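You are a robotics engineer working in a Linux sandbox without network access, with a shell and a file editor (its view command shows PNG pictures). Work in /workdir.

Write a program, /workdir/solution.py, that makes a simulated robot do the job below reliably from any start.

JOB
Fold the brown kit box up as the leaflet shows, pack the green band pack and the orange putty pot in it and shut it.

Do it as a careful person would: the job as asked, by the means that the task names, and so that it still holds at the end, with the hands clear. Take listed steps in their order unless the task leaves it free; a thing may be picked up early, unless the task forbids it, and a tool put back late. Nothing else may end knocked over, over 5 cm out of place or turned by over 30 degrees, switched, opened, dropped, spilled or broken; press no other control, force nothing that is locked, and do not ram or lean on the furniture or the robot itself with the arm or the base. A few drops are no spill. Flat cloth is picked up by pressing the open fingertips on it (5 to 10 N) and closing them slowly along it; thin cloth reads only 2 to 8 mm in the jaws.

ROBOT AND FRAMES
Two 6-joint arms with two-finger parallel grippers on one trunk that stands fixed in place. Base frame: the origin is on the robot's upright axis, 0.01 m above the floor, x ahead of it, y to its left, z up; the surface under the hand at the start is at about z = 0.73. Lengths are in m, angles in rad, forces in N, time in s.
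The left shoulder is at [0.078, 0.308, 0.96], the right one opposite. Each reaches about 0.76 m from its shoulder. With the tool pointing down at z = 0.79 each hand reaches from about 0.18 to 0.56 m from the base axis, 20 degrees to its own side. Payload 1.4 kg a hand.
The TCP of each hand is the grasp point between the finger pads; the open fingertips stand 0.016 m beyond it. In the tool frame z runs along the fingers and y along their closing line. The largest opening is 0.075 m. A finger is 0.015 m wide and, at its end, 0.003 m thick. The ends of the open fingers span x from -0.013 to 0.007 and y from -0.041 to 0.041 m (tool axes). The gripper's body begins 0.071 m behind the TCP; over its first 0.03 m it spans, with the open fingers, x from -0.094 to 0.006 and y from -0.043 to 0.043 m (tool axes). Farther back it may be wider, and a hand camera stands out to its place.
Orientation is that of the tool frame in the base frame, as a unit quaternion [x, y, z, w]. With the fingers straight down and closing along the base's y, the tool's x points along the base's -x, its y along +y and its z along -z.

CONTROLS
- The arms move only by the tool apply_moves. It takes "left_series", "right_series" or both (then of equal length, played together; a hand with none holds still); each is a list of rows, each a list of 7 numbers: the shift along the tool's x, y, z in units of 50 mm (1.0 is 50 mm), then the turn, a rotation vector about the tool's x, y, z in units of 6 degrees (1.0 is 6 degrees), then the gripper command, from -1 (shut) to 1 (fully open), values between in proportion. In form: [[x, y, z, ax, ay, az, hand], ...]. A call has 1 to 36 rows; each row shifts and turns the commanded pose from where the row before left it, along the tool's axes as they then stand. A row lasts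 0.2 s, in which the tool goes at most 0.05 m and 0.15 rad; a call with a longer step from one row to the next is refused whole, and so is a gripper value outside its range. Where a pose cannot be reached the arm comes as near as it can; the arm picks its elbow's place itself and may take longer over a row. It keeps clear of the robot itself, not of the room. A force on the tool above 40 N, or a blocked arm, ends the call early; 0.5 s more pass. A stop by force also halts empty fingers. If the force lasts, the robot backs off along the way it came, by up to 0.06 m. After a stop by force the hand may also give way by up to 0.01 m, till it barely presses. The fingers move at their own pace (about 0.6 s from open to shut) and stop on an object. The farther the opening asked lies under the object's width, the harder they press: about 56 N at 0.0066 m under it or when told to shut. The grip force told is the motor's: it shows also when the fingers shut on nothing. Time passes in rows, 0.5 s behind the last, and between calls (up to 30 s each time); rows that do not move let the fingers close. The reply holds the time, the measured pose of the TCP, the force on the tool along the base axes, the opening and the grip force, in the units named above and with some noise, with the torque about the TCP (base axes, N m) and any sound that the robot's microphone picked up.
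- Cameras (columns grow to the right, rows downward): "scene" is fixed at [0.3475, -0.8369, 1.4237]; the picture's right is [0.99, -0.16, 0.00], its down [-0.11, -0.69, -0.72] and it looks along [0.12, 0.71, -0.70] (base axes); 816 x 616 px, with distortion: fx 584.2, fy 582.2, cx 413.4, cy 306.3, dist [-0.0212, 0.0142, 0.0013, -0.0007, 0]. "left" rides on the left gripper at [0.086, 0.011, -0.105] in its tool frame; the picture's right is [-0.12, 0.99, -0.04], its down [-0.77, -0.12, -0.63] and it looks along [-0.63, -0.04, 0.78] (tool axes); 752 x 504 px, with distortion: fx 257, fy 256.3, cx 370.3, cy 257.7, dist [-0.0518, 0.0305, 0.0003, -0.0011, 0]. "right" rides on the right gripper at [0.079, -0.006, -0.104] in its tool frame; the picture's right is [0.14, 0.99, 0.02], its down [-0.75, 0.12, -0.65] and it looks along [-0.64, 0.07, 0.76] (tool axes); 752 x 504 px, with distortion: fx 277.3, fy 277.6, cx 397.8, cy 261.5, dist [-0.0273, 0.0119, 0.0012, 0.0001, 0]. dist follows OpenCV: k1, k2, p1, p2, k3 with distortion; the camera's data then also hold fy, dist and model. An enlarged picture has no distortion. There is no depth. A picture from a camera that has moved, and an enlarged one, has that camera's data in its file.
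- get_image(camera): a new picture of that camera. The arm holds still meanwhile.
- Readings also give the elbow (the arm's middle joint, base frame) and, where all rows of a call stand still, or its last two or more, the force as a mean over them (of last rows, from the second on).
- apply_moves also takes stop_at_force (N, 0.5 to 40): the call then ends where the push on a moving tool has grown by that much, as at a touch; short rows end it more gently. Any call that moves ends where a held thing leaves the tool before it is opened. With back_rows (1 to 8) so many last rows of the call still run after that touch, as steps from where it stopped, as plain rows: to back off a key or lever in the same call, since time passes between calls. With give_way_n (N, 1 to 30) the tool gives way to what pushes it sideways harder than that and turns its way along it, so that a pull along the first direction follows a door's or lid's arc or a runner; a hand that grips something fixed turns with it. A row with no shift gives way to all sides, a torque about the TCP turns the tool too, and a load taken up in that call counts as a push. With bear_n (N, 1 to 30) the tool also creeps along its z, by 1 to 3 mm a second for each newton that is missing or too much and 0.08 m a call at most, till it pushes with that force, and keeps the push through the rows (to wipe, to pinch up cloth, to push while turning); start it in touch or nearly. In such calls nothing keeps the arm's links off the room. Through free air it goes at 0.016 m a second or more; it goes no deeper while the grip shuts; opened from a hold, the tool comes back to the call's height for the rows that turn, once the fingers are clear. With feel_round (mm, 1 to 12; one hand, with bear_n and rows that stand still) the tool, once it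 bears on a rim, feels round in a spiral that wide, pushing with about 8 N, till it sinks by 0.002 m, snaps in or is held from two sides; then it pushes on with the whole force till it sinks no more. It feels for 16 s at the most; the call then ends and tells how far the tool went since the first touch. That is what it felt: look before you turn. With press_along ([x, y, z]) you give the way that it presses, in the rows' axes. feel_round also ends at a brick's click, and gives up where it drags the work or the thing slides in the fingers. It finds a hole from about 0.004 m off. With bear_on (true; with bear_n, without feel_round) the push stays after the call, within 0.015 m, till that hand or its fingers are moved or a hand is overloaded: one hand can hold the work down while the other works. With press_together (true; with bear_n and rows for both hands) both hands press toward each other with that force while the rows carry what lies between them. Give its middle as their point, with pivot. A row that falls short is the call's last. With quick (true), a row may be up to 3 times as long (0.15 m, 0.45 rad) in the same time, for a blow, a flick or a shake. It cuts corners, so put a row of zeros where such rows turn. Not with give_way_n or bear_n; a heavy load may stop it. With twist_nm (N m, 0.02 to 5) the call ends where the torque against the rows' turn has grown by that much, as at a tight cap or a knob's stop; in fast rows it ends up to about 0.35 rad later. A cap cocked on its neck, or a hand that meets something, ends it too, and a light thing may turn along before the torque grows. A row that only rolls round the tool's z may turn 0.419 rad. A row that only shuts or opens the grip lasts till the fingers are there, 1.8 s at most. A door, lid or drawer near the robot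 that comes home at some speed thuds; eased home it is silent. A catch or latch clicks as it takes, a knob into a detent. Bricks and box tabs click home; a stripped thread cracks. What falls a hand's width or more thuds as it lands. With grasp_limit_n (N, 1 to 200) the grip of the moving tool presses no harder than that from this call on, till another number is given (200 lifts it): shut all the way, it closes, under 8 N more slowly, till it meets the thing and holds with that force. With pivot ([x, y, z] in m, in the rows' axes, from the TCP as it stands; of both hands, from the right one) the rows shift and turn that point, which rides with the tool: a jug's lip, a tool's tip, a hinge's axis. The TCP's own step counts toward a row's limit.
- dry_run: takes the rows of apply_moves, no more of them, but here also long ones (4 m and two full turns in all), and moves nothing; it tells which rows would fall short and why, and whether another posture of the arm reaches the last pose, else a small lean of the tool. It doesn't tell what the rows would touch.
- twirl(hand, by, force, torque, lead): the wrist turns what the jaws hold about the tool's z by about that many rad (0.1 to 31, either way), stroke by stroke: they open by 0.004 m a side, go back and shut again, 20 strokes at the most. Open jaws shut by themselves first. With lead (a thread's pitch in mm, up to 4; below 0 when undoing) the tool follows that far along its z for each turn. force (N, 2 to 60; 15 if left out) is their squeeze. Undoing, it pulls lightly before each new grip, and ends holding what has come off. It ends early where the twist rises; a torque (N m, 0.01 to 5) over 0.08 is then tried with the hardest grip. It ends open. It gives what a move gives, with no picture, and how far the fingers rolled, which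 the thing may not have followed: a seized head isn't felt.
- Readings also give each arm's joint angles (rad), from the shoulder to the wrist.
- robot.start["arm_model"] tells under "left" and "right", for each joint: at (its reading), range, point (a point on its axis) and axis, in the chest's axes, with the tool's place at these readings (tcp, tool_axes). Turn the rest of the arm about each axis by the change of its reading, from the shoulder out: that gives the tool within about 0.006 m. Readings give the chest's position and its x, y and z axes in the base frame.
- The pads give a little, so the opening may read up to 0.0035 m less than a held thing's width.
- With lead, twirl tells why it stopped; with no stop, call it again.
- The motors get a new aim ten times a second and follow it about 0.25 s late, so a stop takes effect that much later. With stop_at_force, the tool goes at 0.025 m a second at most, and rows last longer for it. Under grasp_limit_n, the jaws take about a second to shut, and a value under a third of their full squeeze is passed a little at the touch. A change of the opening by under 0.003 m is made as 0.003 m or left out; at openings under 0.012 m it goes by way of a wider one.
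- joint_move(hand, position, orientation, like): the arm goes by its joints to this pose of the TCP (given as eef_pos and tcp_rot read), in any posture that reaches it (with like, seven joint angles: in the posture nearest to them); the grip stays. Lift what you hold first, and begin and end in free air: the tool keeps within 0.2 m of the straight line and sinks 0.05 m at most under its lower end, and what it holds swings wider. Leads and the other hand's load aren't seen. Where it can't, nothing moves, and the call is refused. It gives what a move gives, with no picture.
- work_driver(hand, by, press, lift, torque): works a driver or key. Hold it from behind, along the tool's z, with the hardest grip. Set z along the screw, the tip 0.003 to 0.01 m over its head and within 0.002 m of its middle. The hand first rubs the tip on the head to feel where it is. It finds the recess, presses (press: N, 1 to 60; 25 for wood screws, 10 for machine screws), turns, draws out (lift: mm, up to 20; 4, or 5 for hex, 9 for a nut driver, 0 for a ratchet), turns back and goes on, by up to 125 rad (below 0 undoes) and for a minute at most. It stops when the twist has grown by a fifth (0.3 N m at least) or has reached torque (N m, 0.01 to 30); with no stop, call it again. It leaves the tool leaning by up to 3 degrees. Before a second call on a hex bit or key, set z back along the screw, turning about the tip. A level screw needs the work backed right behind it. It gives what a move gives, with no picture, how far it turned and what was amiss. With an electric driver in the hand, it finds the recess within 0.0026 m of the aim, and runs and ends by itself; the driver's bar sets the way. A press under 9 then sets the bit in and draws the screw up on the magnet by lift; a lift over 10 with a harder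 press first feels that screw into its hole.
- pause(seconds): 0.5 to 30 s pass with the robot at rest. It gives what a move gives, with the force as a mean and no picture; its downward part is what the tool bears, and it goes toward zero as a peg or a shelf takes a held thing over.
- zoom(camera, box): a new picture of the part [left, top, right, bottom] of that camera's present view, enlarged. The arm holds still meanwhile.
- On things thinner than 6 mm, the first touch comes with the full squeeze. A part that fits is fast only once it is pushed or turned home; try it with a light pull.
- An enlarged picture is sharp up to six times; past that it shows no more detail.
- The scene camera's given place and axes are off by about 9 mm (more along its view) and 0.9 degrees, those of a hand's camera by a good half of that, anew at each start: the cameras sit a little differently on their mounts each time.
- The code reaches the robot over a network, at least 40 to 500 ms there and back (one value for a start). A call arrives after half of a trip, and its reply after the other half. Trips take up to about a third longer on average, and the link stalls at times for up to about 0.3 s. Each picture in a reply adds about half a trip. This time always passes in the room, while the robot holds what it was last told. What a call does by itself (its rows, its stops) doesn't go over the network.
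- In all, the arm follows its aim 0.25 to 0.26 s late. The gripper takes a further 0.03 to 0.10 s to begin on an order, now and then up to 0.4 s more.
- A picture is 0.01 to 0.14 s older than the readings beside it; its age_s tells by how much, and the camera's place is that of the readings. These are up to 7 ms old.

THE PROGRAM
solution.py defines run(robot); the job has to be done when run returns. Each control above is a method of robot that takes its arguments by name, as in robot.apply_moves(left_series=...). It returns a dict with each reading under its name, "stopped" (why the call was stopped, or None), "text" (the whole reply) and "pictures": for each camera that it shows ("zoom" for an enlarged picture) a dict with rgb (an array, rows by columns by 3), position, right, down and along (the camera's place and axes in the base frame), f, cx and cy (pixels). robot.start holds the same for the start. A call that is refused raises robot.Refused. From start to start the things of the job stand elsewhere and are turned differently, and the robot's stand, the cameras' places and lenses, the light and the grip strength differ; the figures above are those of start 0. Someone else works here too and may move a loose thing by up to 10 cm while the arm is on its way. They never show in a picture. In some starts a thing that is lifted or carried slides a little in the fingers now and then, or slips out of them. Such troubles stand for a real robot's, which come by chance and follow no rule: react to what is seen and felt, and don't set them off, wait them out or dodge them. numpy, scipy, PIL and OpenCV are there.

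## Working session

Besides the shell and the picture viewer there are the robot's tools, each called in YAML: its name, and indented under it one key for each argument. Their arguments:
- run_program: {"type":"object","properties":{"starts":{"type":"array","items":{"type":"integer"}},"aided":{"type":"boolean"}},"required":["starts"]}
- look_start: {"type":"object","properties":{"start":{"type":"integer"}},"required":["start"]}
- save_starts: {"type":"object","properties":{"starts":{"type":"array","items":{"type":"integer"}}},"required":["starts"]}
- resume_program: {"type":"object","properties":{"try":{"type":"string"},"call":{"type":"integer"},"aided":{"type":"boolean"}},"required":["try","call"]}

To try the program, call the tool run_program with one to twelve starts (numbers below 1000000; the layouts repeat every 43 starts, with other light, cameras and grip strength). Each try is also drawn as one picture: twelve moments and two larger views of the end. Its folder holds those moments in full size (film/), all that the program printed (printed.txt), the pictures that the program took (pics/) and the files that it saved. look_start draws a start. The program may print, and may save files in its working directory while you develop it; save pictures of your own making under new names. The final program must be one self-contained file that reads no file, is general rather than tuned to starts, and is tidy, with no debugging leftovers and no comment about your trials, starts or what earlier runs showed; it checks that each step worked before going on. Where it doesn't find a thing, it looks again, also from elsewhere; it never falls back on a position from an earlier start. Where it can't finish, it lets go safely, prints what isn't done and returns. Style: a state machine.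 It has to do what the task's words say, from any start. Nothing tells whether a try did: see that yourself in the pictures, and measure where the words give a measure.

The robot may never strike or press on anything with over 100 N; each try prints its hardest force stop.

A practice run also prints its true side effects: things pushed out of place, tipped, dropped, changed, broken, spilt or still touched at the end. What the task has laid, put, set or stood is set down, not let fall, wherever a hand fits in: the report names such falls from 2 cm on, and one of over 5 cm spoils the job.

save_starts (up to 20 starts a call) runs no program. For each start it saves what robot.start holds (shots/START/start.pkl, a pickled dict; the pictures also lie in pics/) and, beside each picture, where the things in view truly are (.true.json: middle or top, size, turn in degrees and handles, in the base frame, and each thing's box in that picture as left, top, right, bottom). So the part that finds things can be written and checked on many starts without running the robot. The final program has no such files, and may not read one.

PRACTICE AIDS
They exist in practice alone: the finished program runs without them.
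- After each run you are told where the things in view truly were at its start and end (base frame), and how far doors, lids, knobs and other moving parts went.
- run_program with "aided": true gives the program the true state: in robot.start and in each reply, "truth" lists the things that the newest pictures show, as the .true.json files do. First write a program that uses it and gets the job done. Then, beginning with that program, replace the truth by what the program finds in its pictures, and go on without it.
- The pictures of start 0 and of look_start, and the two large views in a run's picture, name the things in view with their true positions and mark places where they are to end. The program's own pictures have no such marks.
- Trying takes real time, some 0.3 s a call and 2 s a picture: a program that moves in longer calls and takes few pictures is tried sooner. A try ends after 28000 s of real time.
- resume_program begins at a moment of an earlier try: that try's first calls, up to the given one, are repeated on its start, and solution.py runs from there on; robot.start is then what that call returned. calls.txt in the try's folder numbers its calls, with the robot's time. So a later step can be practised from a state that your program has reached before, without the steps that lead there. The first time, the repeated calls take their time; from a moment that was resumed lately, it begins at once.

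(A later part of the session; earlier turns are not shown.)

```bash
cd /workdir && cat src/k_job.py; cat exp/harness.py exp/job.py
```

```text
# ----------------------------------------------------------------------------
# The job, as a state machine
# ----------------------------------------------------------------------------

SIDES = ("near", "far")
EARS = ("far back ear", "near back ear", "far front ear", "near front ear")
HINGE = [(0,), (180,)]
RAISING = [(0, 0, 0), (5, 20, 15), (10, 42, 20), (30, 43, 20), (65, 44, 20), (90, 50, 22)]
LIFTED, SHUT_ANGLE = 9, 175

# Where the box should stand for a step (x, distance from the instruments, yaw), a spot beside
# the card that must be free for a fingertip, and how to vary the stand; lengths in mm.
NEARBY = np.array([(0, 0, 0), (0, 0, -10), (0, 0, 10), (25, 0, 0), (-25, 0, 0), (0, 35, 0), (0, -35, 0),
                   (-25, 0, -18), (25, 0, 18)])
AFAR = np.array([(0, 0, 0), (0, 100, 0), (-25, -60, 0), (0, 170, 0), (0, 100, 25), (0, 170, -25), (0, 230, 0)])
Place = collections.namedtuple("Place", "x distance yaw spot variations", defaults=[(0, 0), NEARBY])
WALL_PLACE = Place(395, 245, -6, (0, 200))
LID_PLACE = Place(385, 175, 3, (0, -315))
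PACK_PLACE = Place(385, 175, 3, variations=AFAR)
SHUT_PLACE = Place(385, 232, 3)

# The angle at which a crease should rest, below which it is folded again, and below which it
# is of no use; the furthest that it can be folded; where the box is held; and where it stands.
Crease = collections.namedtuple("Crease", "rest good least furthest hold place")
CREASES = {
    "near": Crease(91, 79, 66, 153, ON_FLOOR, Place(405, 250, 8, (-153, 0))),
    "far": Crease(91, 79, 66, 153, ON_FLOOR, Place(385, 250, 5, (153, -30))),
    "far back ear": Crease(92, 87, 78, 160, ANYWHERE, WALL_PLACE),
    "near back ear": Crease(92, 87, 78, 160, ANYWHERE, WALL_PLACE),
    "far front ear": Crease(78, 68, 58, 155, ANYWHERE, WALL_PLACE),
    "near front ear": Crease(78, 68, 58, 155, ANYWHERE, WALL_PLACE),
    "far wing": Crease(97, 91, 84, 172, ON_LID, Place(370, 115, 0, (142, -230))),
    "near wing": Crease(97, 91, 84, 172, ON_LID, Place(395, 115, 6, (-142, -230))),
    "flap": Crease(66, 56, 45, 150, ON_LID, Place(390, 115, 4, (0, -343))),
}


class Defeat(Exception):
    """The job cannot be finished."""


class Job(Packer):
    """Each state makes one step, or finds its part done, and gives the next state."""

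    def __init__(self, robot):
        super().__init__(robot)
        self.tries, self.covered = collections.Counter(), []

    @property
    def walls(self):
        """The sides by which the box can be gripped."""
        return [side for side in SIDES if self.belief.angles[side] > 60]

    def run(self):
        state, upset = self.survey, False
        try:
            while state:
                try:
                    if upset:
                        self.recover()
                    upset = False
                    state = state()
                    checkpoint(self, state)
                except (Trouble, self.robot.Refused) as trouble:
                    log('TROUBLE', trouble)
                    upset = True
                    self.count(state.__name__, 8, trouble)
        except Defeat as defeat:
            print("Not done: %s, and all that follows it (%s)." % (state.__doc__.lower().rstrip("."), defeat))
        self.withdraw()

    def count(self, what, most, complaint):
        """Counts a try at something, and gives the number of earlier ones."""
        self.tries[what] += 1
        if self.tries[what] > most:
            raise Defeat(complaint)
        return self.tries[what] - 1

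    def let_go(self):
        """Frees and lifts the working hand and then the holding one; a carried item is kept."""
        holding, self.hold = self.hold and self.hold.hand, None
        for hand in sorted(HANDS, key=lambda name: name == holding):
            gap = SHUT if self.carrying(hand) else min(self.gap(hand) + 0.015, OPEN)
            rise = self.table + 0.11 - apply(self.pose(hand), TIP)[2]
            if rise > 0:
                with contextlib.suppress(Trouble):
                    self.move(hand, [self.pose(hand), gap, gap, shifted(self.pose(hand), rise * Z)], 0.015)
        if self.taken and not self.carrying(self.taken.hand):
            self.taken.item.fallen, self.taken = True, None

    def withdraw(self):
        self.let_go()
        with contextlib.suppress(Trouble, self.robot.Refused):
            if self.taken:
                self.carry(self.taken.pose(0.05))
                self.set_down(self.taken.pose(0), self.taken.gap, 0.05)
            for hand in HANDS:
                self.park(hand)

    def recover(self):
        """After a step has gone wrong: gets clear and sees anew where the box is and how it is folded."""
        self.let_go()
        self.rehearsed = []
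        if self.map and not self.taken:
            for hand in HANDS:
                with contextlib.suppress(Trouble):
                    self.park(hand)
            self.belief.loosen_box(8 * MM, 3)
            if self.tries["fold", COVER]:
                self.inspect_lid()
            else:
                self.inspect(self.expected)

    def inspect(self, folds):
        """Looks at the box with each hand's camera in turn."""
        frames = panel_frames(self.belief.angles)
        target = np.mean([0 * Z] + [apply(frames[name], PANELS[name].hinge) for name in folds], 0) * [1, 1, 0]
        self.lift_off()
        turn = CHANCE.uniform(-25, 25)
        views = [self.peer(hand, apply(self.belief.box, target), turn) for hand in HANDS]
        self.take_in(views, folds, True)
        for item in self.loose:
            self.sight(item, views)

    def inspect_lid(self):
        """Sees how far the lid is shut, with the hands clear of wherever it may stand."""
        swing = [apply(self.belief.box @ panel_frame(name, {**self.belief.angles, "back": back, "lid": lid}), PANELS[name].outline)
                 for name in COVER for back, lid in ((40, 20), (50, 40), (65, 55), (88, 65), (90, 90))]
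        for hand in HANDS:
            self.park(hand)
        views, turn = [self.picture("scene")], CHANCE.uniform(-25, 25)
        self.obstacles["lid"] = np.vstack(swing)
        try:
            for hand in HANDS:
                with contextlib.suppress(NoRoom):
                    views.append(self.peer(hand, self.belief.box[:3, 3], turn))
        finally:
            del self.obstacles["lid"]
        self.take_in(views, ANY_COVER)

    def crowding(self, stand, spot):
        """By how much, at this stand, the card lacks free table, and a spot beside it."""
        belief = self.belief
        rim = np.vstack([a + (np.roll(a, 1, 0) - a) * share for a in outlines(belief.angles) for share in (0, 0.33, 0.67)])
        rim, pose = rim[rim[:, 2] < 0.025], belief.box_at(stand)
        spot = apply(pose, [(*spot, 0)] * np.array(MM))
        return np.maximum([6 * MM - self.map.clearance(apply(pose, rim)).min(),
                           -self.map.clearance(apply(blend(belief.box, pose, 0.5), rim)).min() / 2,
                           0.1 - self.map.support(pose[:3, 3]),
                           18 * MM - self.map.clearance(spot).min(), 14 * MM - self.map.support(spot).min()], 0)

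    def stands(self, place):
        """Free stands for the box near a place; first the present one, if it is nearly as good."""
        def misfit(stand, wish):
            distance = self.map.before_fence(stand * (1, 1, 0))
            return np.r_[((stand[0] / MM, distance / MM, stand[2]) - wish) / (20, 20, 7),
                         self.crowding(stand, place.spot) / (5 * MM)]

        for number, wish in enumerate(place[:3] + place.variations):
            ideal = np.array([wish[0] * MM, self.map.before_fence(wish[0] * MM * X) - wish[1] * MM, wish[2]])
            best = min((least_squares(misfit, ideal + offset, x_scale=(0.02, 0.02, 7), diff_step=0.01, args=(wish,))
                        for offset in block((-0.02, 0.02), (-0.02, 0.02), (-8, 8))), key=lambda result: result.cost)
            if number == 0 and (misfit(self.belief.stand, wish) ** 2).sum() / 2 < best.cost + 1.5:
                yield self.belief.stand
            yield best.x

    def perform(self, place, step):
        """Makes a step, after sliding the box to where the hands have room for it."""
        belief, rehearsals = self.belief, []
        for stand in self.stands(place) if self.walls else [belief.stand]:
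            rehearsals.append(Rehearsal(self, stand, step))
            log('stand', (stand * [1000, 1000, 1]).round(), round(rehearsals[-1].room * 1000, 1), round(self.crowding(stand, place.spot).max() * 1000))
            if rehearsals[-1].room > (4 * rehearsals[-1].elsewhere - 0.7 * len(rehearsals)) * MM:
                break
        best = max(rehearsals, key=lambda rehearsal: rehearsal.room - 2.5 * MM * rehearsal.elsewhere)
        if best.room < TIGHT:
            raise NoRoom("the hands have no room for the next step")
        if best.elsewhere:
            self.shift(self.walls, best.stand)
        self.rehearsed = best.plans if (np.abs(belief.stand - best.stand) < (8 * MM, 8 * MM, 2.5)).all() else []
        return step(self)

    def wanting(self, names):
        """Those of these creases that have to be folded further."""
        return [name for name in names if self.belief.angles[name]
                < (CREASES[name].good if self.tries["fold", name] < 2 else CREASES[name].least)]

    def next_stroke(self, name):
        """Lifts a flat panel off the table, or folds it so far that it springs back to its rest."""
        crease = CREASES[name]
        peak = min(ELASTIC + crease.rest / self.keep, crease.furthest)
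        if name in EARS:
            return lambda hands: hands.tuck(name, crease.hold, peak)
        if self.belief.angles[name] > LIFTED:
            return lambda hands: hands.push((name,), HINGE, crease.hold, peak, 7.5 if name in SIDES else 6)
        force = (9 if name in SIDES else 8) + self.tries["lift", name]
        return lambda hands: hands.prise((name,), HINGE, crease.hold, force)

    def crease(self, name):
        """Makes the next stroke on a crease, and learns how much of a fold the card keeps."""
        crease, belief = CREASES[name], self.belief
        reached = self.perform(crease.place, self.next_stroke(name))
        if belief.doubt(name) > 4 and (reached or belief.angles[name] <= LIFTED):
            self.inspect({name: ANY_ANGLE})
        if reached is None:
            self.count(("lift", name), 5, "the %s panel does not lift" % name)
            return
        self.count(("fold", name), 5, "the %s panel does not stay folded" % name)
        if belief.angles[name] > 0.6 * crease.rest and reached > 90:
            self.keep = np.clip(belief.angles[name] / (reached - ELASTIC), 0.4, 0.8)

    def survey(self):
        """Finding the box."""
        belief = self.belief
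        if locate_box(belief, [self.overview(), *map(self.picture, HANDS)], np.arange(0, 360, 4), {}) < 0.6:
            for hand in HANDS:
                self.travel(hand, forward(hand, PARKED[hand] * CHANCE.uniform(0.3, 1, 6)), OPEN)
            raise Trouble("no flat box is to be seen")
        sides = apply(belief.box, np.vstack(outlines({})))[:, 1]
        self.obstacles = {"left": block((0, 1), (sides.max(), 1), (0, self.table + 0.125)),
                          "right": block((0.2, 1), (-1, sides.min()), (0, self.table + 0.07))}
        views = self.calibrate("right") + self.calibrate("left")
        self.park("left")
        views.append(self.overview())
        fit_box(belief, views[-1:])
        self.map = TableMap(belief, views)
        self.obstacles = dict(self.map.pieces)
        for item in self.items:
            self.sight(item, views)
        self.covered = cloth_on_flap(belief, views)
        log('covered', len(self.covered))
        return self.sides

    def uncover(self):
        """Drawing the blank from under a cloth."""
        belief = self.belief
        distance = min(0.06, self.map.before_fence(belief.box[:3, 3]) - 0.205)

        def ease(stand):
            room = Rehearsal(self, belief.stand, lambda hands: hands.draw_out(self.walls, self.covered, stand)).room
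            log('draw', stand * 1000, room * 1000, self.crowding(stand, (0, 0)) * 1000)
            return min(room, ENOUGH) - self.crowding(stand, (0, 0)).sum() / 2

        stands = [belief.stand + distance * heading(belief.yaw + bearing) for bearing in (90, 75, 105, 120)]
        with contextlib.suppress(NoRoom):
            self.draw_out(self.walls, self.covered, max(stands, key=ease))
        self.tries["draw"] += 1
        self.covered = cloth_on_flap(belief, [self.peer("right", apply(belief.box, PANELS["flap"].hinge))])
        log('covered', len(self.covered))
        return self.sides

    def sides(self):
        """Folding the sides up."""
        def ease(side):
            room = Rehearsal(self, self.belief.stand, self.next_stroke(side)).room
            return min(room, ENOUGH) - self.crowding(self.belief.stand, CREASES[side].place.spot).sum() / 2

        if self.walls and len(self.covered) >= (8, 20, np.inf)[self.tries["draw"]]:
            return self.uncover
        order = sorted(SIDES, key=self.belief.angles.get, reverse=True)
        if self.belief.angles[order[0]] <= LIFTED:
            order.sort(key=ease, reverse=True)
        return self.fold_all(order, self.sides, self.ears)

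    def fold_all(self, names, this, following):
        wanting = self.wanting(names)
        if wanting:
            self.crease(wanting[0])
        return this if wanting else following

    def ears(self):
        """Turning the ears in."""
        if not self.wanting(EARS):
            self.inspect({})
        return self.fold_all(EARS, self.ears, self.front)

    def front(self):
        """Rolling the front wall over till its tabs click."""
        if self.clicked:
            self.note_tabs()
            return self.wings
        behind, angles = ((-65, 65), (-65, 0)), self.belief.angles
        rolled = sum(angles[name] for name in FRONT)
        if rolled > 245:
            self.count(("press", FRONT), 3, "the tabs do not click")
            self.perform(WALL_PLACE, Hands.press_home)
        elif rolled > 120:
            self.count(("unroll", FRONT), 5, "the front wall does not open again")
            self.perform(WALL_PLACE, lambda hands: hands.unroll(behind))
        elif apply(panel_frame("inner", angles), PANELS["inner"].spot(PANELS["inner"].length))[2] < 9 * MM:
            force = 8 + self.count(("lift", FRONT), 6, "the front wall does not lift") / 2
            self.perform(WALL_PLACE, lambda hands: hands.prise(FRONT, RAISING, behind, force, 70))
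        elif rolled < (35 if self.tries["fold", FRONT] > 1 else 56):
            self.count(("fold", FRONT), 6, "the front wall does not stay up")
            self.perform(WALL_PLACE, lambda hands: hands.push(FRONT, RAISING, behind, 140, 6))
        else:
            self.count(("roll", FRONT), 4, "the tabs do not click")
            self.perform(WALL_PLACE, lambda hands: hands.roll(((-65, 65), (-200, 0))))
        return self.front

    def wings(self):
        """Creasing the lid's wings and flap."""
        return self.fold_all(["far wing", "near wing", "flap"], self.wings, self.back)

    def back(self):
        """Raising the back wall and the lid."""
        if self.belief.angles["back"] > 22:
            return self.pack
        if self.belief.angles["lid"] + self.belief.angles["back"] < 10:
            earlier = self.count(("lift", LID), 5, "the lid does not lift")
            spots = (-45, 45), (20, 50)
            self.perform(LID_PLACE, lambda hands: hands.prise(LID, HINGE, spots, 7 + earlier / 2, 40 + 2 * earlier))
        else:
            self.count(("fold", LID), 4, "the back wall does not stay up")
            self.perform(LID_PLACE, Hands.raise_back)
        return self.back

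    def pack(self):
        """Packing the band pack and the putty pot."""
        if self.taken:
            self.put()
        for item in self.loose:
            item.fallen &= self.tries["pack"] < 6
            self.seek(item)
        if not self.loose:
            return self.shut
        self.count("take", 12, "the %s cannot be taken" % self.loose[0].name)
        steps = [functools.partial(Packer.fetch, item=item) for item in self.loose]
        if steps[1:]:
            steps.sort(key=lambda step: Rehearsal(self, self.belief.stand, step).strain)
        self.perform(PACK_PLACE, steps[0])
        return self.pack

    def shut(self):
        """Shutting the lid."""
        self.locked = tuple(ROLLED) + EARS
        if self.belief.angles["back"] + self.belief.angles["lid"] < 51 and self.tries["fold", LID] < 3:
            self.tries["fold", LID] += 1
            self.perform(LID_PLACE, Hands.raise_back)
            return self.shut
        self.count(("fold", COVER), 6, "the lid does not stay shut")
        self.perform(SHUT_PLACE, Hands.shut_lid)
        return self.check

    def check(self):
        """Seeing that the lid stays shut."""
        self.inspect_lid()
        return None if self.belief.angles["back"] + self.belief.angles["lid"] > SHUT_ANGLE else self.shut


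def run(robot):
    Job(robot).run()


import pickle, os, time, traceback, copy, base64
np.set_printoptions(precision=1,suppress=True,linewidth=200)
VERB=1;SHOW=None
_log=open('log.txt','w');_N=[0];_T={}
def log(*a): print(f'#{_N[0]}',*a,file=_log,flush=True)
_NAMES={'right side':'near','left side':'far','back wall':'back','front wall':'front','wall top':'rim','inner wall':'inner','lid':'lid','lid flap':'flap','right lid wing':'near wing','left lid wing':'far wing','right back ear':'near back ear','left back ear':'far back ear','right front ear':'near front ear','left front ear':'far front ear','brown kit box':'B'}
def _short(n): return ''.join(w[0] for w in n.split()) if ' ' in n else n
_S={}
def _new(n,v):
    if abs(_S.get(n,0)-v)>2: _S[n]=v;return True
def _truth(r):
    T={}
    for t in r.get('truth') or []:
        n=t['name'].replace('brown kit box ','');T[_NAMES.get(n,n)]=t
    return T
_call=Rig.call
def call(self,control,**a):
    r=_call(self,control,**a);_N[0]+=1
    if control in('get_image','zoom'): _T.update(_truth(r))
    elif control!='dry_run':
        ex=[l for l in r['text'].split('\n') if not l.startswith(('stops so','left_','right_','time_s','chest','left joints','right joints'))]
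        if ex or r['stopped']: log('TEXT',r['stopped'],ex)
    return r
Rig.call=call
def where(self,*hands):
    Bi=inverse(self.belief.box)
    for h in hands: log(f't{self.reply["time_s"]}',h,'tip',apply(Bi@self.pose(h),TIP)*1000,'lag',Bi[:3,:3]@self.lag(h)*1000,'F',Bi[:3,:3]@self.reply[h+'_ft_force'],'gap',round(self.gap(h)*1000,1),self.reply[h+'_gripper_force'],'tilt',np.degrees((Bi@self.pose(h))[:2,2]*-1))
Rig.where=where
def _vget(self):
    d={k:v for k,v in self.__dict__.items() if k not in('smooth','debug','rgb','hidden','contrast')}
    d['jpg']=cv2.imencode('.jpg',self.rgb,[cv2.IMWRITE_JPEG_QUALITY,96,cv2.IMWRITE_JPEG_SAMPLING_FACTOR,cv2.IMWRITE_JPEG_SAMPLING_FACTOR_444])[1];d['hid']=cv2.imencode('.png',self.hidden)[1];return d
def _vset(d):
    v=View.__new__(View);d=dict(d);v.rgb=cv2.imdecode(d.pop('jpg'),1);v.hidden=cv2.imdecode(d.pop('hid'),0);v.__dict__.update(d);v.smooth=cv2.GaussianBlur(v.rgb.astype(np.float32),(0,0),0.8)+8;return v
def report(belief,views,folds,share,found):
    pickle.dump(dict(belief=copy.deepcopy(belief.__dict__),views=[_vget(v) for v in views],truth=dict(_T),folds=folds),open(f'fit{_N[0]:03d}.pkl','wb'))
    A=found.angles
    s=' '.join(f"{_short(n)}={A[n]:.0f}"+(f"~{found.doubt(n):.0f}" if found.doubt(n)>3 else '')+(f"/{_T[n]['now']:.0f}" if n in _T else '') for n in HINGES if n in folds or n in _T and abs(A[n]-_T[n]['now'])>4)
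    b=_T.get('B')
    log('fit',''.join(v.name[0] for v in views),f'{share:.2f}',(found.box[:2,3]*1000).round(0),f'{found.yaw:.0f}',*(['d',((found.box[:3,3]-b['centre'])*1000).round(0),round((found.yaw-b['yaw'])%360-180),f"tilt{b['tilt']}" if b['tilt'] else ''] if b else []),s,*_moved())
    _T.clear()
def _moved():
    t=_T.get('blue shorts')
    if t:
        c=np.array(t['centre'][:2])*1000;_S.setdefault('sh0',c)
        if np.abs(c-_S.setdefault('sh',c)).max()>4: _S['sh']=c;yield f"SHORTS {c-_S['sh0']}"
def report_item(item,pose,share):
    t=_T.get(item.name)
    if pose is not None: log('item',item.name[:5],round(share,2),(pose[:3,3]*1000).round(),round(bearing_of(pose[:3,0])),*([np.array(t['centre'])*1000,t['yaw'],t.get('tilt')] if t else []))
def checkpoint(g,state):
    g.state=state and state.__name__;g.__dict__.pop('survey',0);save(g,g.state)
    if g.state==globals().get('UNTIL',0): raise SystemExit
class _P(pickle.Pickler):
    def persistent_id(s,o):
        if o is _ROBOT[0]: return ('robot',)
        if isinstance(o,View): return ('view',_vget(o))
        if isinstance(o,type) and globals().get(o.__name__) is o and o.__module__==__name__: return ('cls',o.__name__)
class _U(pickle.Unpickler):
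    def persistent_load(s,p): return _ROBOT[0] if p[0]=='robot' else _vset(p[1]) if p[0]=='view' else globals()[p[1]]
_ROBOT=[None]
def save(obj,tag=''):
    with open(f'ck{_N[0]:03d}.pkl','wb') as f: _P(f).dump((obj,_N[0]))
    log('CK',tag,f't{obj.reply["time_s"]:.0f}')
def restore(robot,path):
    _ROBOT[0]=robot;obj,_N[0]=_U(open('/workdir/runs/'+path,'rb')).load();return obj
def run(robot):
    _ROBOT[0]=robot
    try: main(robot)
    except SystemExit: pass
    except Exception: log(traceback.format_exc())
def main(robot):
    if 'FAKE' in globals() or not CK: g=Job(robot)
    else:
        g=restore(robot,CK);g.call('pause',seconds=.5);g.survey=getattr(g,g.state)
    g.run()
def ang(g,*cams):
    if not VERB: return
    for c in cams: g.call('get_image',camera=c)
    s=' '.join(f"{_short(n)}={_T[n]['now']:.1f}" for n in HINGES if n in _T and _new(n,_T[n]['now']));_T.clear();log(f't{g.reply["time_s"]}',s)
def fine(g,cam,*names):
    g.call('get_image',camera=cam);log('A',*(f"{_short(n)}={_T[n]['now']:.0f}" for n in names or FRONT+('near','far') if n in _T));_T.clear()
_REH=[0];_ri=Rehearsal.__init__
def _rinit(*a):
    _REH[0]=1
    try: _ri(*a)
    finally: _REH[0]=0
Rehearsal.__init__=_rinit
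def log_team(teams):
    if not _REH[0] or 'FAKE' in globals() and teams and teams[0].room<0: log('rehearsed' if _REH[0] else 'roomiest', *(teams and (round(teams[0].room * 1000, 1), round(teams[0].cost * 1000), *teams[0].plans, *[why(o) for o in teams[0].options if teams[0].room < 0])))
def why(o):
    out=[]
    for k,(sp,pose,gap,an,*c) in enumerate(o.family[2](o.plan)):
        r=sp.rooms(pose,gap,an).min();i,j=np.unravel_index(sp.last.argmin(),sp.last.shape);q,m=sp.reach(pose);m=m.min();mc=min([sp.reach(x)[1].min()+.004 for x in c]+[1])
        if min(r,mc)<.003: out.append(f"{k}:{min(r,mc)*1000:.0f} "+('cmd' if mc<r else f'q{np.degrees(q).round()}' if m<=r else f"p{i}-{(list(PANELS)+list('P0123456789abcdefghijklmnopqrstuvwxyz'*9))[j]}" if sp.last.min()<=r else 'table'))
    return out
def upgrade(b):
    if 'left play' not in b.part:
        n=len(b.mean);b.mean=np.r_[b.mean,np.zeros(12)];c=np.zeros((n+12,)*2);c[:n,:n]=b.cov;c[n:,n:]=np.eye(12)*1e-8;b.cov=c
        b.part['left play']=n+np.arange(6);b.part['right play']=n+6+np.arange(6)
    return b
_restore=restore
def restore(*a):
    g=_restore(*a);upgrade(g.belief);return g
VERB=0
```

```bash
cd /workdir && cat src/f_rig.py src/e_room.py
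```

```text
# ----------------------------------------------------------------------------
# Moving and looking
# ----------------------------------------------------------------------------

OPEN, SHUT = 0.075, 0.0
GUARD = 22
OTHER = {"left": "right", "right": "left"}


class Rig:
    """Drives the robot in true base-frame poses, and keeps the belief up to date."""

    def __init__(self, robot):
        self.robot = robot
        self.reply = robot.start
        self.belief = Belief(robot.start)
        self.scene = View("scene", robot.start["pictures"]["scene"])
        self.command = {hand: self.read(hand) for hand in HANDS}
        self.opening = {hand: self.gap(hand) for hand in HANDS}
        self.adrift = set()
        self.clicked = False
        self.locked = ()
        self.obstacles = {}
        self.hold = None
        self.expected = {}

    def call(self, control, **arguments):
        reply = getattr(self.robot, control)(**arguments)
        if "left_eef_pos" in reply:
            self.reply = reply
            self.clicked |= bool(re.search("heard:.*click", reply["text"]))
        return reply

    def read(self, hand):
        return frame(Rotation.from_quat(self.reply[hand + "_tcp_rot"]).as_matrix(),
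                     self.reply[hand + "_eef_pos"])

    def gap(self, hand):
        return self.reply[hand + "_finger_gap"]

    def pose(self, hand):
        return self.belief.true_pose(hand, self.read(hand))

    def aim(self, hand):
        return self.belief.true_pose(hand, self.command[hand])

    def lag(self, hand):
        """How far the fingertips are from where they are told to be."""
        return apply(self.read(hand), TIP) - apply(self.command[hand], TIP)

    def rows(self, goals, step):
        """Cuts goals into rows: the goal's number, and for each hand its read pose and opening."""
        now, rows = {hand: (self.command[hand], self.opening[hand]) for hand in goals[0]}, []
        for number, goal in enumerate(goals):
            ends, count = dict(now), 1
            for hand, end in goal.items():
                pose, opening = now[hand]
                if np.isscalar(end):
                    now[hand] = ends[hand] = pose, end
                    continue
                end, wanted = end if isinstance(end, tuple) else (end, opening)
                ends[hand] = within_reach(hand, self.belief.read_pose(hand, end)), wanted
                way = inverse(pose) @ ends[hand][0]
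                turn = np.linalg.norm(rotvec(way[:3, :3])) / min(0.145, 12 * step)
                count = max(count, int(max(np.linalg.norm(way[:3, 3]) / step, turn,
                                           abs(wanted - opening) / step)) + 1)
            for share in np.arange(1, count + 1) / count:
                rows.append((number, {hand: (blend(pose, ends[hand][0], share), opening + (ends[hand][1] - opening) * share)
                                      for hand, (pose, opening) in now.items()}))
            now = ends
        return rows

    def move_together(self, goals, step=0.045, **options):
        """Takes the hands through goals; each gives a hand a pose, an opening, or both."""
        rows = self.rows(goals, step)
        for first in range(0, len(rows), 36):
            series = {hand + "_series": [] for hand in goals[0]}
            for _, row in rows[first:first + 36]:
                for hand, (pose, opening) in row.items():
                    way = inverse(self.command[hand]) @ pose
                    series[hand + "_series"].append([float(v) for v in (
                        *(way[:3, 3] / 0.05), *(np.degrees(rotvec(way[:3, :3])) / 6),
                        np.clip(2 * opening / OPEN - 1, -1, 1))])
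                    self.command[hand], self.opening[hand] = pose, opening
            reply = self.call("apply_moves", **series, **options)
            if reply["stopped"] or "out of reach" in reply["text"]:
                for hand in HANDS if reply["stopped"] else goals[0]:
                    self.command[hand] = self.read(hand)
                    self.adrift.add(hand)
                released = re.search(r"row (\d+).*left the tool", reply["text"])
                if not released:
                    raise Trouble("a move was cut short")
                number, row = rows[:first + int(released[1])][-1]
                self.opening.update({hand: opening for hand, (_, opening) in row.items()})
                self.move_together(goals[number:], step, **options)
                return

    def move(self, hand, path, step=0.045, **options):
        self.move_together([{hand: goal} for goal in path], step, **options)

    @property
    def table(self):
        return self.belief.box[2, 3] - HALF_CARD

    def space(self, hand, touching=(), alone=False, box=None):
        """The space for an arm: beside the other one as it stands, or alone."""
        other = OTHER[hand]
        pieces = [(block(*PLATFORM), 10 * MM),
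                  *((piece, (-1, -0.025) if name[0] in touching else 0) for name, piece in self.obstacles.items())]
        if not alone:
            pieces += zip(arm_parts(other, self.pose(other), self.gap(other)), 2 * PADDING)
        offsets = solve_joints(hand, self.read(hand))[0] - solve_joints(hand, self.pose(hand))[0]
        return Space(hand, offsets, self.belief.box if box is None else box, self.belief.angles, pieces, touching)

    def travel(self, hand, goal, gap):
        if np.linalg.norm((self.aim(hand) - goal) * (0.1, 0.1, 0.1, 1)) > 0.08:
            self.belief.loosen_arm(hand)
        route = self.space(hand).route(self.aim(hand), goal, gap)
        self.opening[hand] = gap
        self.move(hand, route, grasp_limit_n=200)
        self.anchor(hand)

    def anchor(self, hand):
        """A stop leaves the commanded pose only roughly known; a move by the joints, in free air, sets it anew."""
        if hand in self.adrift:
            pose = self.command[hand]
            with contextlib.suppress(self.robot.Refused):
                if not self.call("joint_move", hand=hand, position=pose[:3, 3].tolist(),
                                 orientation=Rotation.from_matrix(pose[:3, :3]).as_quat().tolist(),
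                                 like=list(self.reply[hand + "_joint angles"]))["stopped"]:
                    self.adrift.remove(hand)

    def park(self, hand):
        goal = forward(hand, PARKED[hand])
        if np.abs(self.aim(hand) - goal).max() > 0.02:
            self.travel(hand, goal, self.opening[hand])

    def settle(self, hand, pose, step=0.015):
        """Goes to a pose in free air and makes up for the arm's lag; gives the amount made up."""
        self.move(hand, [pose], step, stop_at_force=GUARD)
        trim = -0.7 * np.clip(self.lag(hand), -4 * MM, 4 * MM)
        self.move(hand, [shifted(pose, trim)], step)
        return trim

    def bearing(self, hand):
        return self.reply[hand + "_ft_force"][2]

    def land(self, hand, pose):
        """Lowers the fingertips at this pose till they touch; gives the command that just takes them there."""
        trim = self.settle(hand, shifted(pose, 6 * MM * Z)) * [1, 1, 0]
        free = np.clip(self.lag(hand)[2], 2 * MM, 5 * MM)
        for depth in np.arange(1, 19, 1.7) * MM:
            self.move(hand, [shifted(pose, trim - depth * Z)], 0.004)
            lag = self.lag(hand)[2]
            if self.bearing(hand) > (6 if lag > 3 * MM else 8) or lag > free + 6 * MM:
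                self.where(hand)
                return shifted(pose, trim + (apply(self.pose(hand), TIP) - apply(pose, TIP)) * Z)
        raise Trouble("the fingertips met nothing")

    def felt_height(self, hand, tip, height, tolerance=7 * MM):
        """Takes in that this point of the tool touches at this height in the box's frame."""
        point = apply(self.pose(hand), tip)
        slopes = np.r_[Z, np.cross(point, Z)] @ self.belief.tool_slopes(hand, self.read(hand))
        slopes[self.belief.part["box"]] -= np.r_[Z, np.cross(point - self.belief.box[:3, 3], Z)]
        miss = height - apply(inverse(self.belief.box), point)[2] - 0.07 * MM * self.bearing(hand)
        log('felt', round(miss * 1000, 1))
        if abs(miss) > tolerance:
            raise Trouble("the fingertips came down on something else")
        self.belief.measure(slopes, miss, 0.4 * MM)

    def picture(self, name):
        """A hand camera's picture, or the scene camera's enlarged round the box; arms masked."""
        if name == "scene":
            frames = panel_frames(self.belief.angles)
            corners = np.vstack([apply(frames[n], panel.outline) for n, panel in PANELS.items()])
            camera = self.belief.camera(self.scene)[0]
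            pixels = self.scene.pixels(apply(inverse(camera) @ self.belief.box, corners))
            low = np.clip(pixels.min(0) - 35, 0, self.scene.size - 60)
            high = np.clip(pixels.max(0) + 35, 60, self.scene.size)
            reply = self.call("zoom", camera=name, box=[int(v) for v in (*low, *high)])
            view = View(name, reply["pictures"]["zoom"])
        else:
            view = View(name, self.call("get_image", camera=name)["pictures"][name])
        self.mask_robot(view)
        return view

    def mask_robot(self, view):
        parts = [block(*PLATFORM)]
        for hand in HANDS:
            links, own = self.belief.links(hand, self.read(hand)), hand_parts(self.gap(hand))
            parts += [apply(self.pose(hand), p) for p in (own[:-2] if hand == view.name else own)]
            parts += [apply(links[index], p) for index, p in LINK_PARTS]
        to_camera = inverse(self.belief.camera(view)[0])
        view.hide([apply(to_camera, part) for part in parts])

    def overview(self):
        view = View("scene", self.call("get_image", camera="scene")["pictures"]["scene"])
        self.mask_robot(view)
        return view

    def look(self, *names):
        """Brings the belief up to date, with the folds that the last stroke is expected to have left."""
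        self.take_in([self.picture(name) for name in names], self.expected)

    def take_in(self, views, folds, upset=False):
        """Fits the box to these views; where it is not as believed, doubts the arms, its place and its folds in turn."""
        angles = self.belief.angles
        raised = [name for name in HINGES if name not in self.locked and max(angles[name], angles.get(PANELS[name].parent, 0)) > 5]
        unsure = [name for name in HINGES if self.belief.doubt(name) > 8 and name not in folds]
        for name in raised if folds else ():
            self.belief.expect(name, angles[name], max(self.belief.doubt(name), 2.5))
        best = search_folds(self.belief, views, folds)
        if best.share < 0.7:
            bent = copy.deepcopy(self.belief)
            for hand in {view.name for view in views} & {*HANDS}:
                bent.loosen_arm(hand, 3.5)
            fit = search_folds(bent, views, folds)
            best = fit if fit.share > best.share + 0.08 and fit.found > best.found else best
        if best.share < 0.6:
            moved = copy.deepcopy(self.belief)
            locate_box(moved, [*views, self.overview()], np.arange(-48, 49, 4), folds)
            best = max(best, search_folds(moved, views, folds), key=lambda fit: fit.score)
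        best = search_knocks(best, views, unsure + (raised if best.share < 0.6 or upset else []))
        report(self.belief, views, folds, best.share, best.belief)
        if best.share < 0.45:
            raise Unseen("the box does not look as expected")
        self.belief.mean, self.belief.cov, self.expected = best.belief.mean, best.belief.cov, {}


# ----------------------------------------------------------------------------
# Room to move
# ----------------------------------------------------------------------------

DIRECTIONS = np.array([heading(137.5 * i) * np.sqrt(1 - z * z) + z * Z
                       for i, z in enumerate(np.linspace(0.005, 0.995, 90))] + [X, Y, Z])
AMPLE, ENOUGH, TIGHT, HOPELESS = 20 * MM, 3 * MM, -4.5 * MM, -60 * MM
PADDING = np.repeat([7 * MM, 14 * MM], [len(hand_parts(0.0)), len(LINK_PARTS)])
MOST_STRAIN = 0.12
FINGER_PARTS = 6
ASIDE = [heading(bearing) * distance for distance in (0.04, 0.08, 0.13) for bearing in range(0, 360, 45)]
CHANCE = np.random.default_rng(0)


class Trouble(Exception):
    """A step did not work."""


class NoRoom(Trouble):
    """A step cannot be made where things now stand."""


class Unseen(Trouble):
    """The pictures do not show what they should."""


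def extents(parts, directions):
    along = parts.transpose(1, 0, 2).astype(np.float32) @ directions
    return along.min(0), along.max(0)


def distances(these, those):
    """The gaps between two sets of convex pieces that are given by their extents."""
    return np.maximum(these[0][:, None] - those[1], those[0] - these[1][:, None]).max(2)


class Space:
    """What one arm has to keep clear of: the box, and convex pieces with the distances to be kept."""

    def __init__(self, hand, offsets, box, angles, pieces, touching):
        self.hand, self.offsets, self.box, self.angles, self.touching = hand, offsets, box, angles, touching
        faces = [unit(np.cross(piece[1] - piece[0], Z)) for piece, _ in pieces if np.ptp(piece[:, :2]) > 1]
        self.directions = np.vstack([DIRECTIONS, box[:3, :2].T, *faces]).T.astype(np.float32)
        self.pieces = np.concatenate([extents(piece[None], self.directions) for piece, _ in pieces], 1)
        self.needs = np.array([np.broadcast_to(need, 2) for _, need in pieces]).T
        self.load = np.zeros((0, 8, 3))
        self.folded = functools.lru_cache(50)(self.fold)

    def fold(self, changes):
        """The extents of all pieces with the box so folded, and the distances that each arm part keeps."""
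        frames = panel_frames({**self.angles, **dict(changes)})
        slabs = np.array([apply(self.box @ frames[name], panel.slab) for name, panel in PANELS.items()])
        fingers = [-1 if name in self.touching or pose[2, 2] > 0.99 > 100 * pose[2, 3] else 5 * MM
                   for name, pose in frames.items()]
        needs = np.c_[[fingers, [4 * MM] * len(PANELS)], self.needs]
        others = len(hand_parts(0.0)) + len(LINK_PARTS) + len(self.load) - FINGER_PARTS
        return (np.concatenate([extents(slabs, self.directions), self.pieces], 1),
                np.repeat(needs, (FINGER_PARTS, others), 0))

    def reach(self, pose):
        """The joints for a pose, and their margins to the limits, counted like distances."""
        joints, stretch = solve_joints(self.hand, pose)
        both = np.array([joints, joints + self.offsets])
        margins = np.minimum(both - JOINT_LOW, JOINT_HIGH - both).min(0)
        return joints, np.append(margins * 0.1, stretch) - 5 * MM

    def rooms(self, pose, gap, angles=()):
        """The spare distances of the arm at this pose: to its limits, to the table and to each piece."""
        joints, margins = self.reach(pose)
        parts = np.concatenate([arm_parts(self.hand, pose, round(gap, 3), joints), apply(pose, self.load)])
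        pieces, needs = self.folded(tuple(dict(angles).items()))
        self.last = distances(extents(parts, self.directions), pieces) - needs
        return np.r_[margins, parts[4:, :, 2].min() - self.box[2, 3] - 6 * MM, self.last.min(0)]

    def room(self, pose, gap):
        return self.rooms(pose, gap).min()

    def sweep(self, corners):
        """The poses along straight lines in joint space."""
        for a, b in zip(corners, corners[1:]):
            count = int(np.abs((b - a) * [3, 3, 2, 1.5, 1.5, 1]).max() / 0.13) + 1
            for share in np.arange(1, count + 1) / count:
                yield forward(self.hand, a + (b - a) * share)

    def route(self, start, goal, gap):
        """Poses that lead through free air from start to goal."""
        def joints(pose):
            return solve_joints(self.hand, pose)[0]

        ends = joints(start), joints(goal)
        if self.room(goal, gap) < 3 * TIGHT:
            raise Trouble("the %s hand's way is barred" % self.hand)
        ends_room = [min(self.room(pose, gap), 10 * MM) - 3 * MM for pose in (start, goal)]

        def shortfall(pose):
            return min(10 * MM, *(room + 0.1 * np.linalg.norm(pose[:3, 3] - end[:3, 3])
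                                  for room, end in zip(ends_room, (start, goal)))) - self.room(pose, gap)

        def detours():
            yield []
            for height in (0.03, 0.06, 0.1, 0.15):
                over = [joints(shifted(pose, height * Z)) for pose in (start, goal)]
                yield from (over[:1], over[1:], over)
            for way, height in itertools.product(ASIDE, (0.02, 0.06, 0.12)):
                out, back = ([joints(shifted(pose, way + up * Z)) for up in (0, height)] for pose in (start, goal))
                yield from (back[::-1], out, out + back[::-1])
            for spread in np.linspace(0.1, 0.6, 400):
                share = CHANCE.random()
                yield [end + (PARKED[self.hand] - end) * share * CHANCE.random(6) + CHANCE.normal(0, spread / 2, 6)
                       for end in ends]

        for detour in detours():
            corners = [ends[0], *detour, ends[1]]
            if all(shortfall(pose) <= 0 for pose in self.sweep(corners)):
                return list(self.sweep(corners))[:-1] + [goal]
        raise Trouble("the %s arm finds no free way" % self.hand)


PARKED = {"left": np.array([0.7, -0.05, 0.2, 1.2, 0.0, 0.0]),
          "right": np.array([-0.7, -0.05, 0.2, 1.2, 0.0, 0.0])}


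class Option:
    """One way to use a hand: a plan that is made from numbers between bounds, and the room that it has.

    The plan's stands are the space, pose, opening and folds at which it needs room, and any command
    that goes beyond the pose.
    """

    def __init__(self, family, shares):
        make, bounds, stands = self.family = family
        self.shares = np.clip(shares, 0, 1)
        self.plan = make(*(low + share * (high - low) for (low, high), share in zip(bounds, self.shares)))
        self.poses, rooms = list(self.plan.poses), [self.plan.spare]
        for space, pose, gap, angles, *commands in stands(self.plan):
            rooms.append(space.rooms(pose, gap, angles))
            for command in commands:
                strain = np.linalg.norm((command - pose)[:3, 3])
                rooms.append(np.append(space.reach(command)[1] + 4 * MM, (MOST_STRAIN - strain) / 3))
            self.poses += [(p, round(gap, 3)) for p in (pose, *commands)]
        self.rooms = np.concatenate(rooms)

    def extents(self):
        parts = np.concatenate([arm_parts(self.plan.hand, *pose) for pose in self.poses])
        low, high = extents(parts, DIRECTIONS.T.astype(np.float32))
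        padding = np.tile(PADDING.astype(np.float32), len(self.poses))[:, None]
        return low - padding, high + padding


class Team:
    """An option for one hand, or one for each hand."""

    def __init__(self, options, pair_cost=None):
        self.options, self.pair_cost = options, pair_cost
        self.plans = [option.plan for option in options]
        self.shares = np.concatenate([option.shares for option in options])
        rooms, costs = [option.rooms for option in options], [plan.cost for plan in self.plans]
        if len(options) == 2:
            apart = distances(*(option.extents for option in options)).min(1)
            rooms.append(apart.reshape(len(options[0].poses), -1).min(1))
            costs.append(pair_cost(*self.plans) if pair_cost else 0)
        rooms = np.concatenate(rooms)
        self.room = rooms.min()
        self.misfit = np.r_[0.08 * np.maximum(1 - rooms / AMPLE, 0) ** 2, np.sqrt(np.add(costs, MM))]
        self.cost = self.misfit @ self.misfit

    def changed(self, change):
        changes = np.split(change, [len(self.options[0].shares)])
        return Team([Option(option.family, option.shares + part) if part.any() else option
                     for option, part in zip(self.options, changes)], self.pair_cost)

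    def improved(self, steps):
        """The team after some damped Gauss-Newton steps."""
        if not steps or not len(self.shares):
            return self
        nudges = np.where(self.shares < 0.5, 0.01, -0.01)
        slopes = np.array([self.changed(nudge).misfit - self.misfit for nudge in np.diag(nudges)]).T / nudges
        slopes[:, (self.shares % 1 == 0) & (self.misfit @ slopes * nudges > 0)] = 0
        for damping in (1, 8, 60, 400):
            normal = slopes.T @ slopes + damping * self.cost * np.eye(len(nudges))
            better = self.changed(-np.linalg.solve(normal, self.misfit @ slopes))
            if better.cost < 0.99 * self.cost:
                return better.improved(steps - 1)
        return self


def cheapest(teams, count):
    return sorted(teams, key=lambda team: team.cost)[:count]


def best_teams(firsts, seconds=(), pair_cost=None):
    """Searches families of options, for one hand or for two, for the most room at the least cost."""
    def draw(families, count, kept, steps):
        for family in families:
            drawn = CHANCE.normal(0.5, 0.3, (count if family[1] else 1, len(family[1])))
            for team in cheapest([Team([Option(family, shares)]) for shares in drawn], kept):
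                if team.room > HOPELESS:
                    yield team.improved(steps)

    teams = [team for team in draw(firsts, 14, 2, 2) if team.room > HOPELESS / 3]
    if teams and seconds:
        teams = [Team(first.options + second.options, pair_cost) for second in draw(seconds, 120, 12, 1)
                 for first in teams if first.plans[0].hand != second.plans[0].hand]
    for kept, steps in ((10, 1), (4, 3), (2, 10)):
        teams = [team.improved(steps) for team in cheapest(teams, kept)]
    return teams


def roomiest(*search):
    """The room of the best team, and its plans."""
    teams = []
    for earlier in range(3):
        teams = cheapest(teams + best_teams(*search), 1)
        if teams and teams[0].room > ENOUGH - earlier * 2.5 * MM:
            break
    log_team(teams)
    return (teams[0].room, teams[0].plans) if teams else (HOPELESS, None)
```

```bash
cd /workdir && cat ed.py; cat B; grep -n "click" runs/091_start20/log.txt runs/091_start52/log.txt runs/091_start21/log.txt | cut -c1-200
```

```text
def sub(f,a,b,n=1):
    p='/workdir/'+(f if '/' in f else __import__('glob').glob(f'/workdir/src/{f}_*.py')[0][9:]);s=open(p).read()
    assert s.count(a)>=1 and (n==0 or s.count(a)==n),(f,s.count(a),a[:60]);open(p,'w').write(s.replace(a,b))
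def span(f,a,z,b):
    """replace from the start of a up to (not including) z"""
    p='/workdir/'+(f if '/' in f else __import__('glob').glob(f'/workdir/src/{f}_*.py')[0][9:]);s=open(p).read()
    assert s.count(a)==1,(f,s.count(a),a[:60]);i=s.index(a);j=s.index(z,i+1) if z else len(s);open(p,'w').write(s[:i]+b+s[j:])
#!/bin/bash
# brief log
./L "$@" | grep -v -E "lowered|felt| stand |runs/" | sed -E 's/ d \[([^]]*)\] (-?[0-9]+)/ \1 \2/; s/TEXT stopped.*left the tool.*/released/; s/\(the readings.*//' | cut -c1-${W:-120}
runs/091_start20/log.txt:318:#452 TEXT None ['heard: click, click']
runs/091_start52/log.txt:304:#424 TEXT None ['heard: click, click']
runs/091_start21/log.txt:251:#363 TEXT None ['heard: click, click']
```

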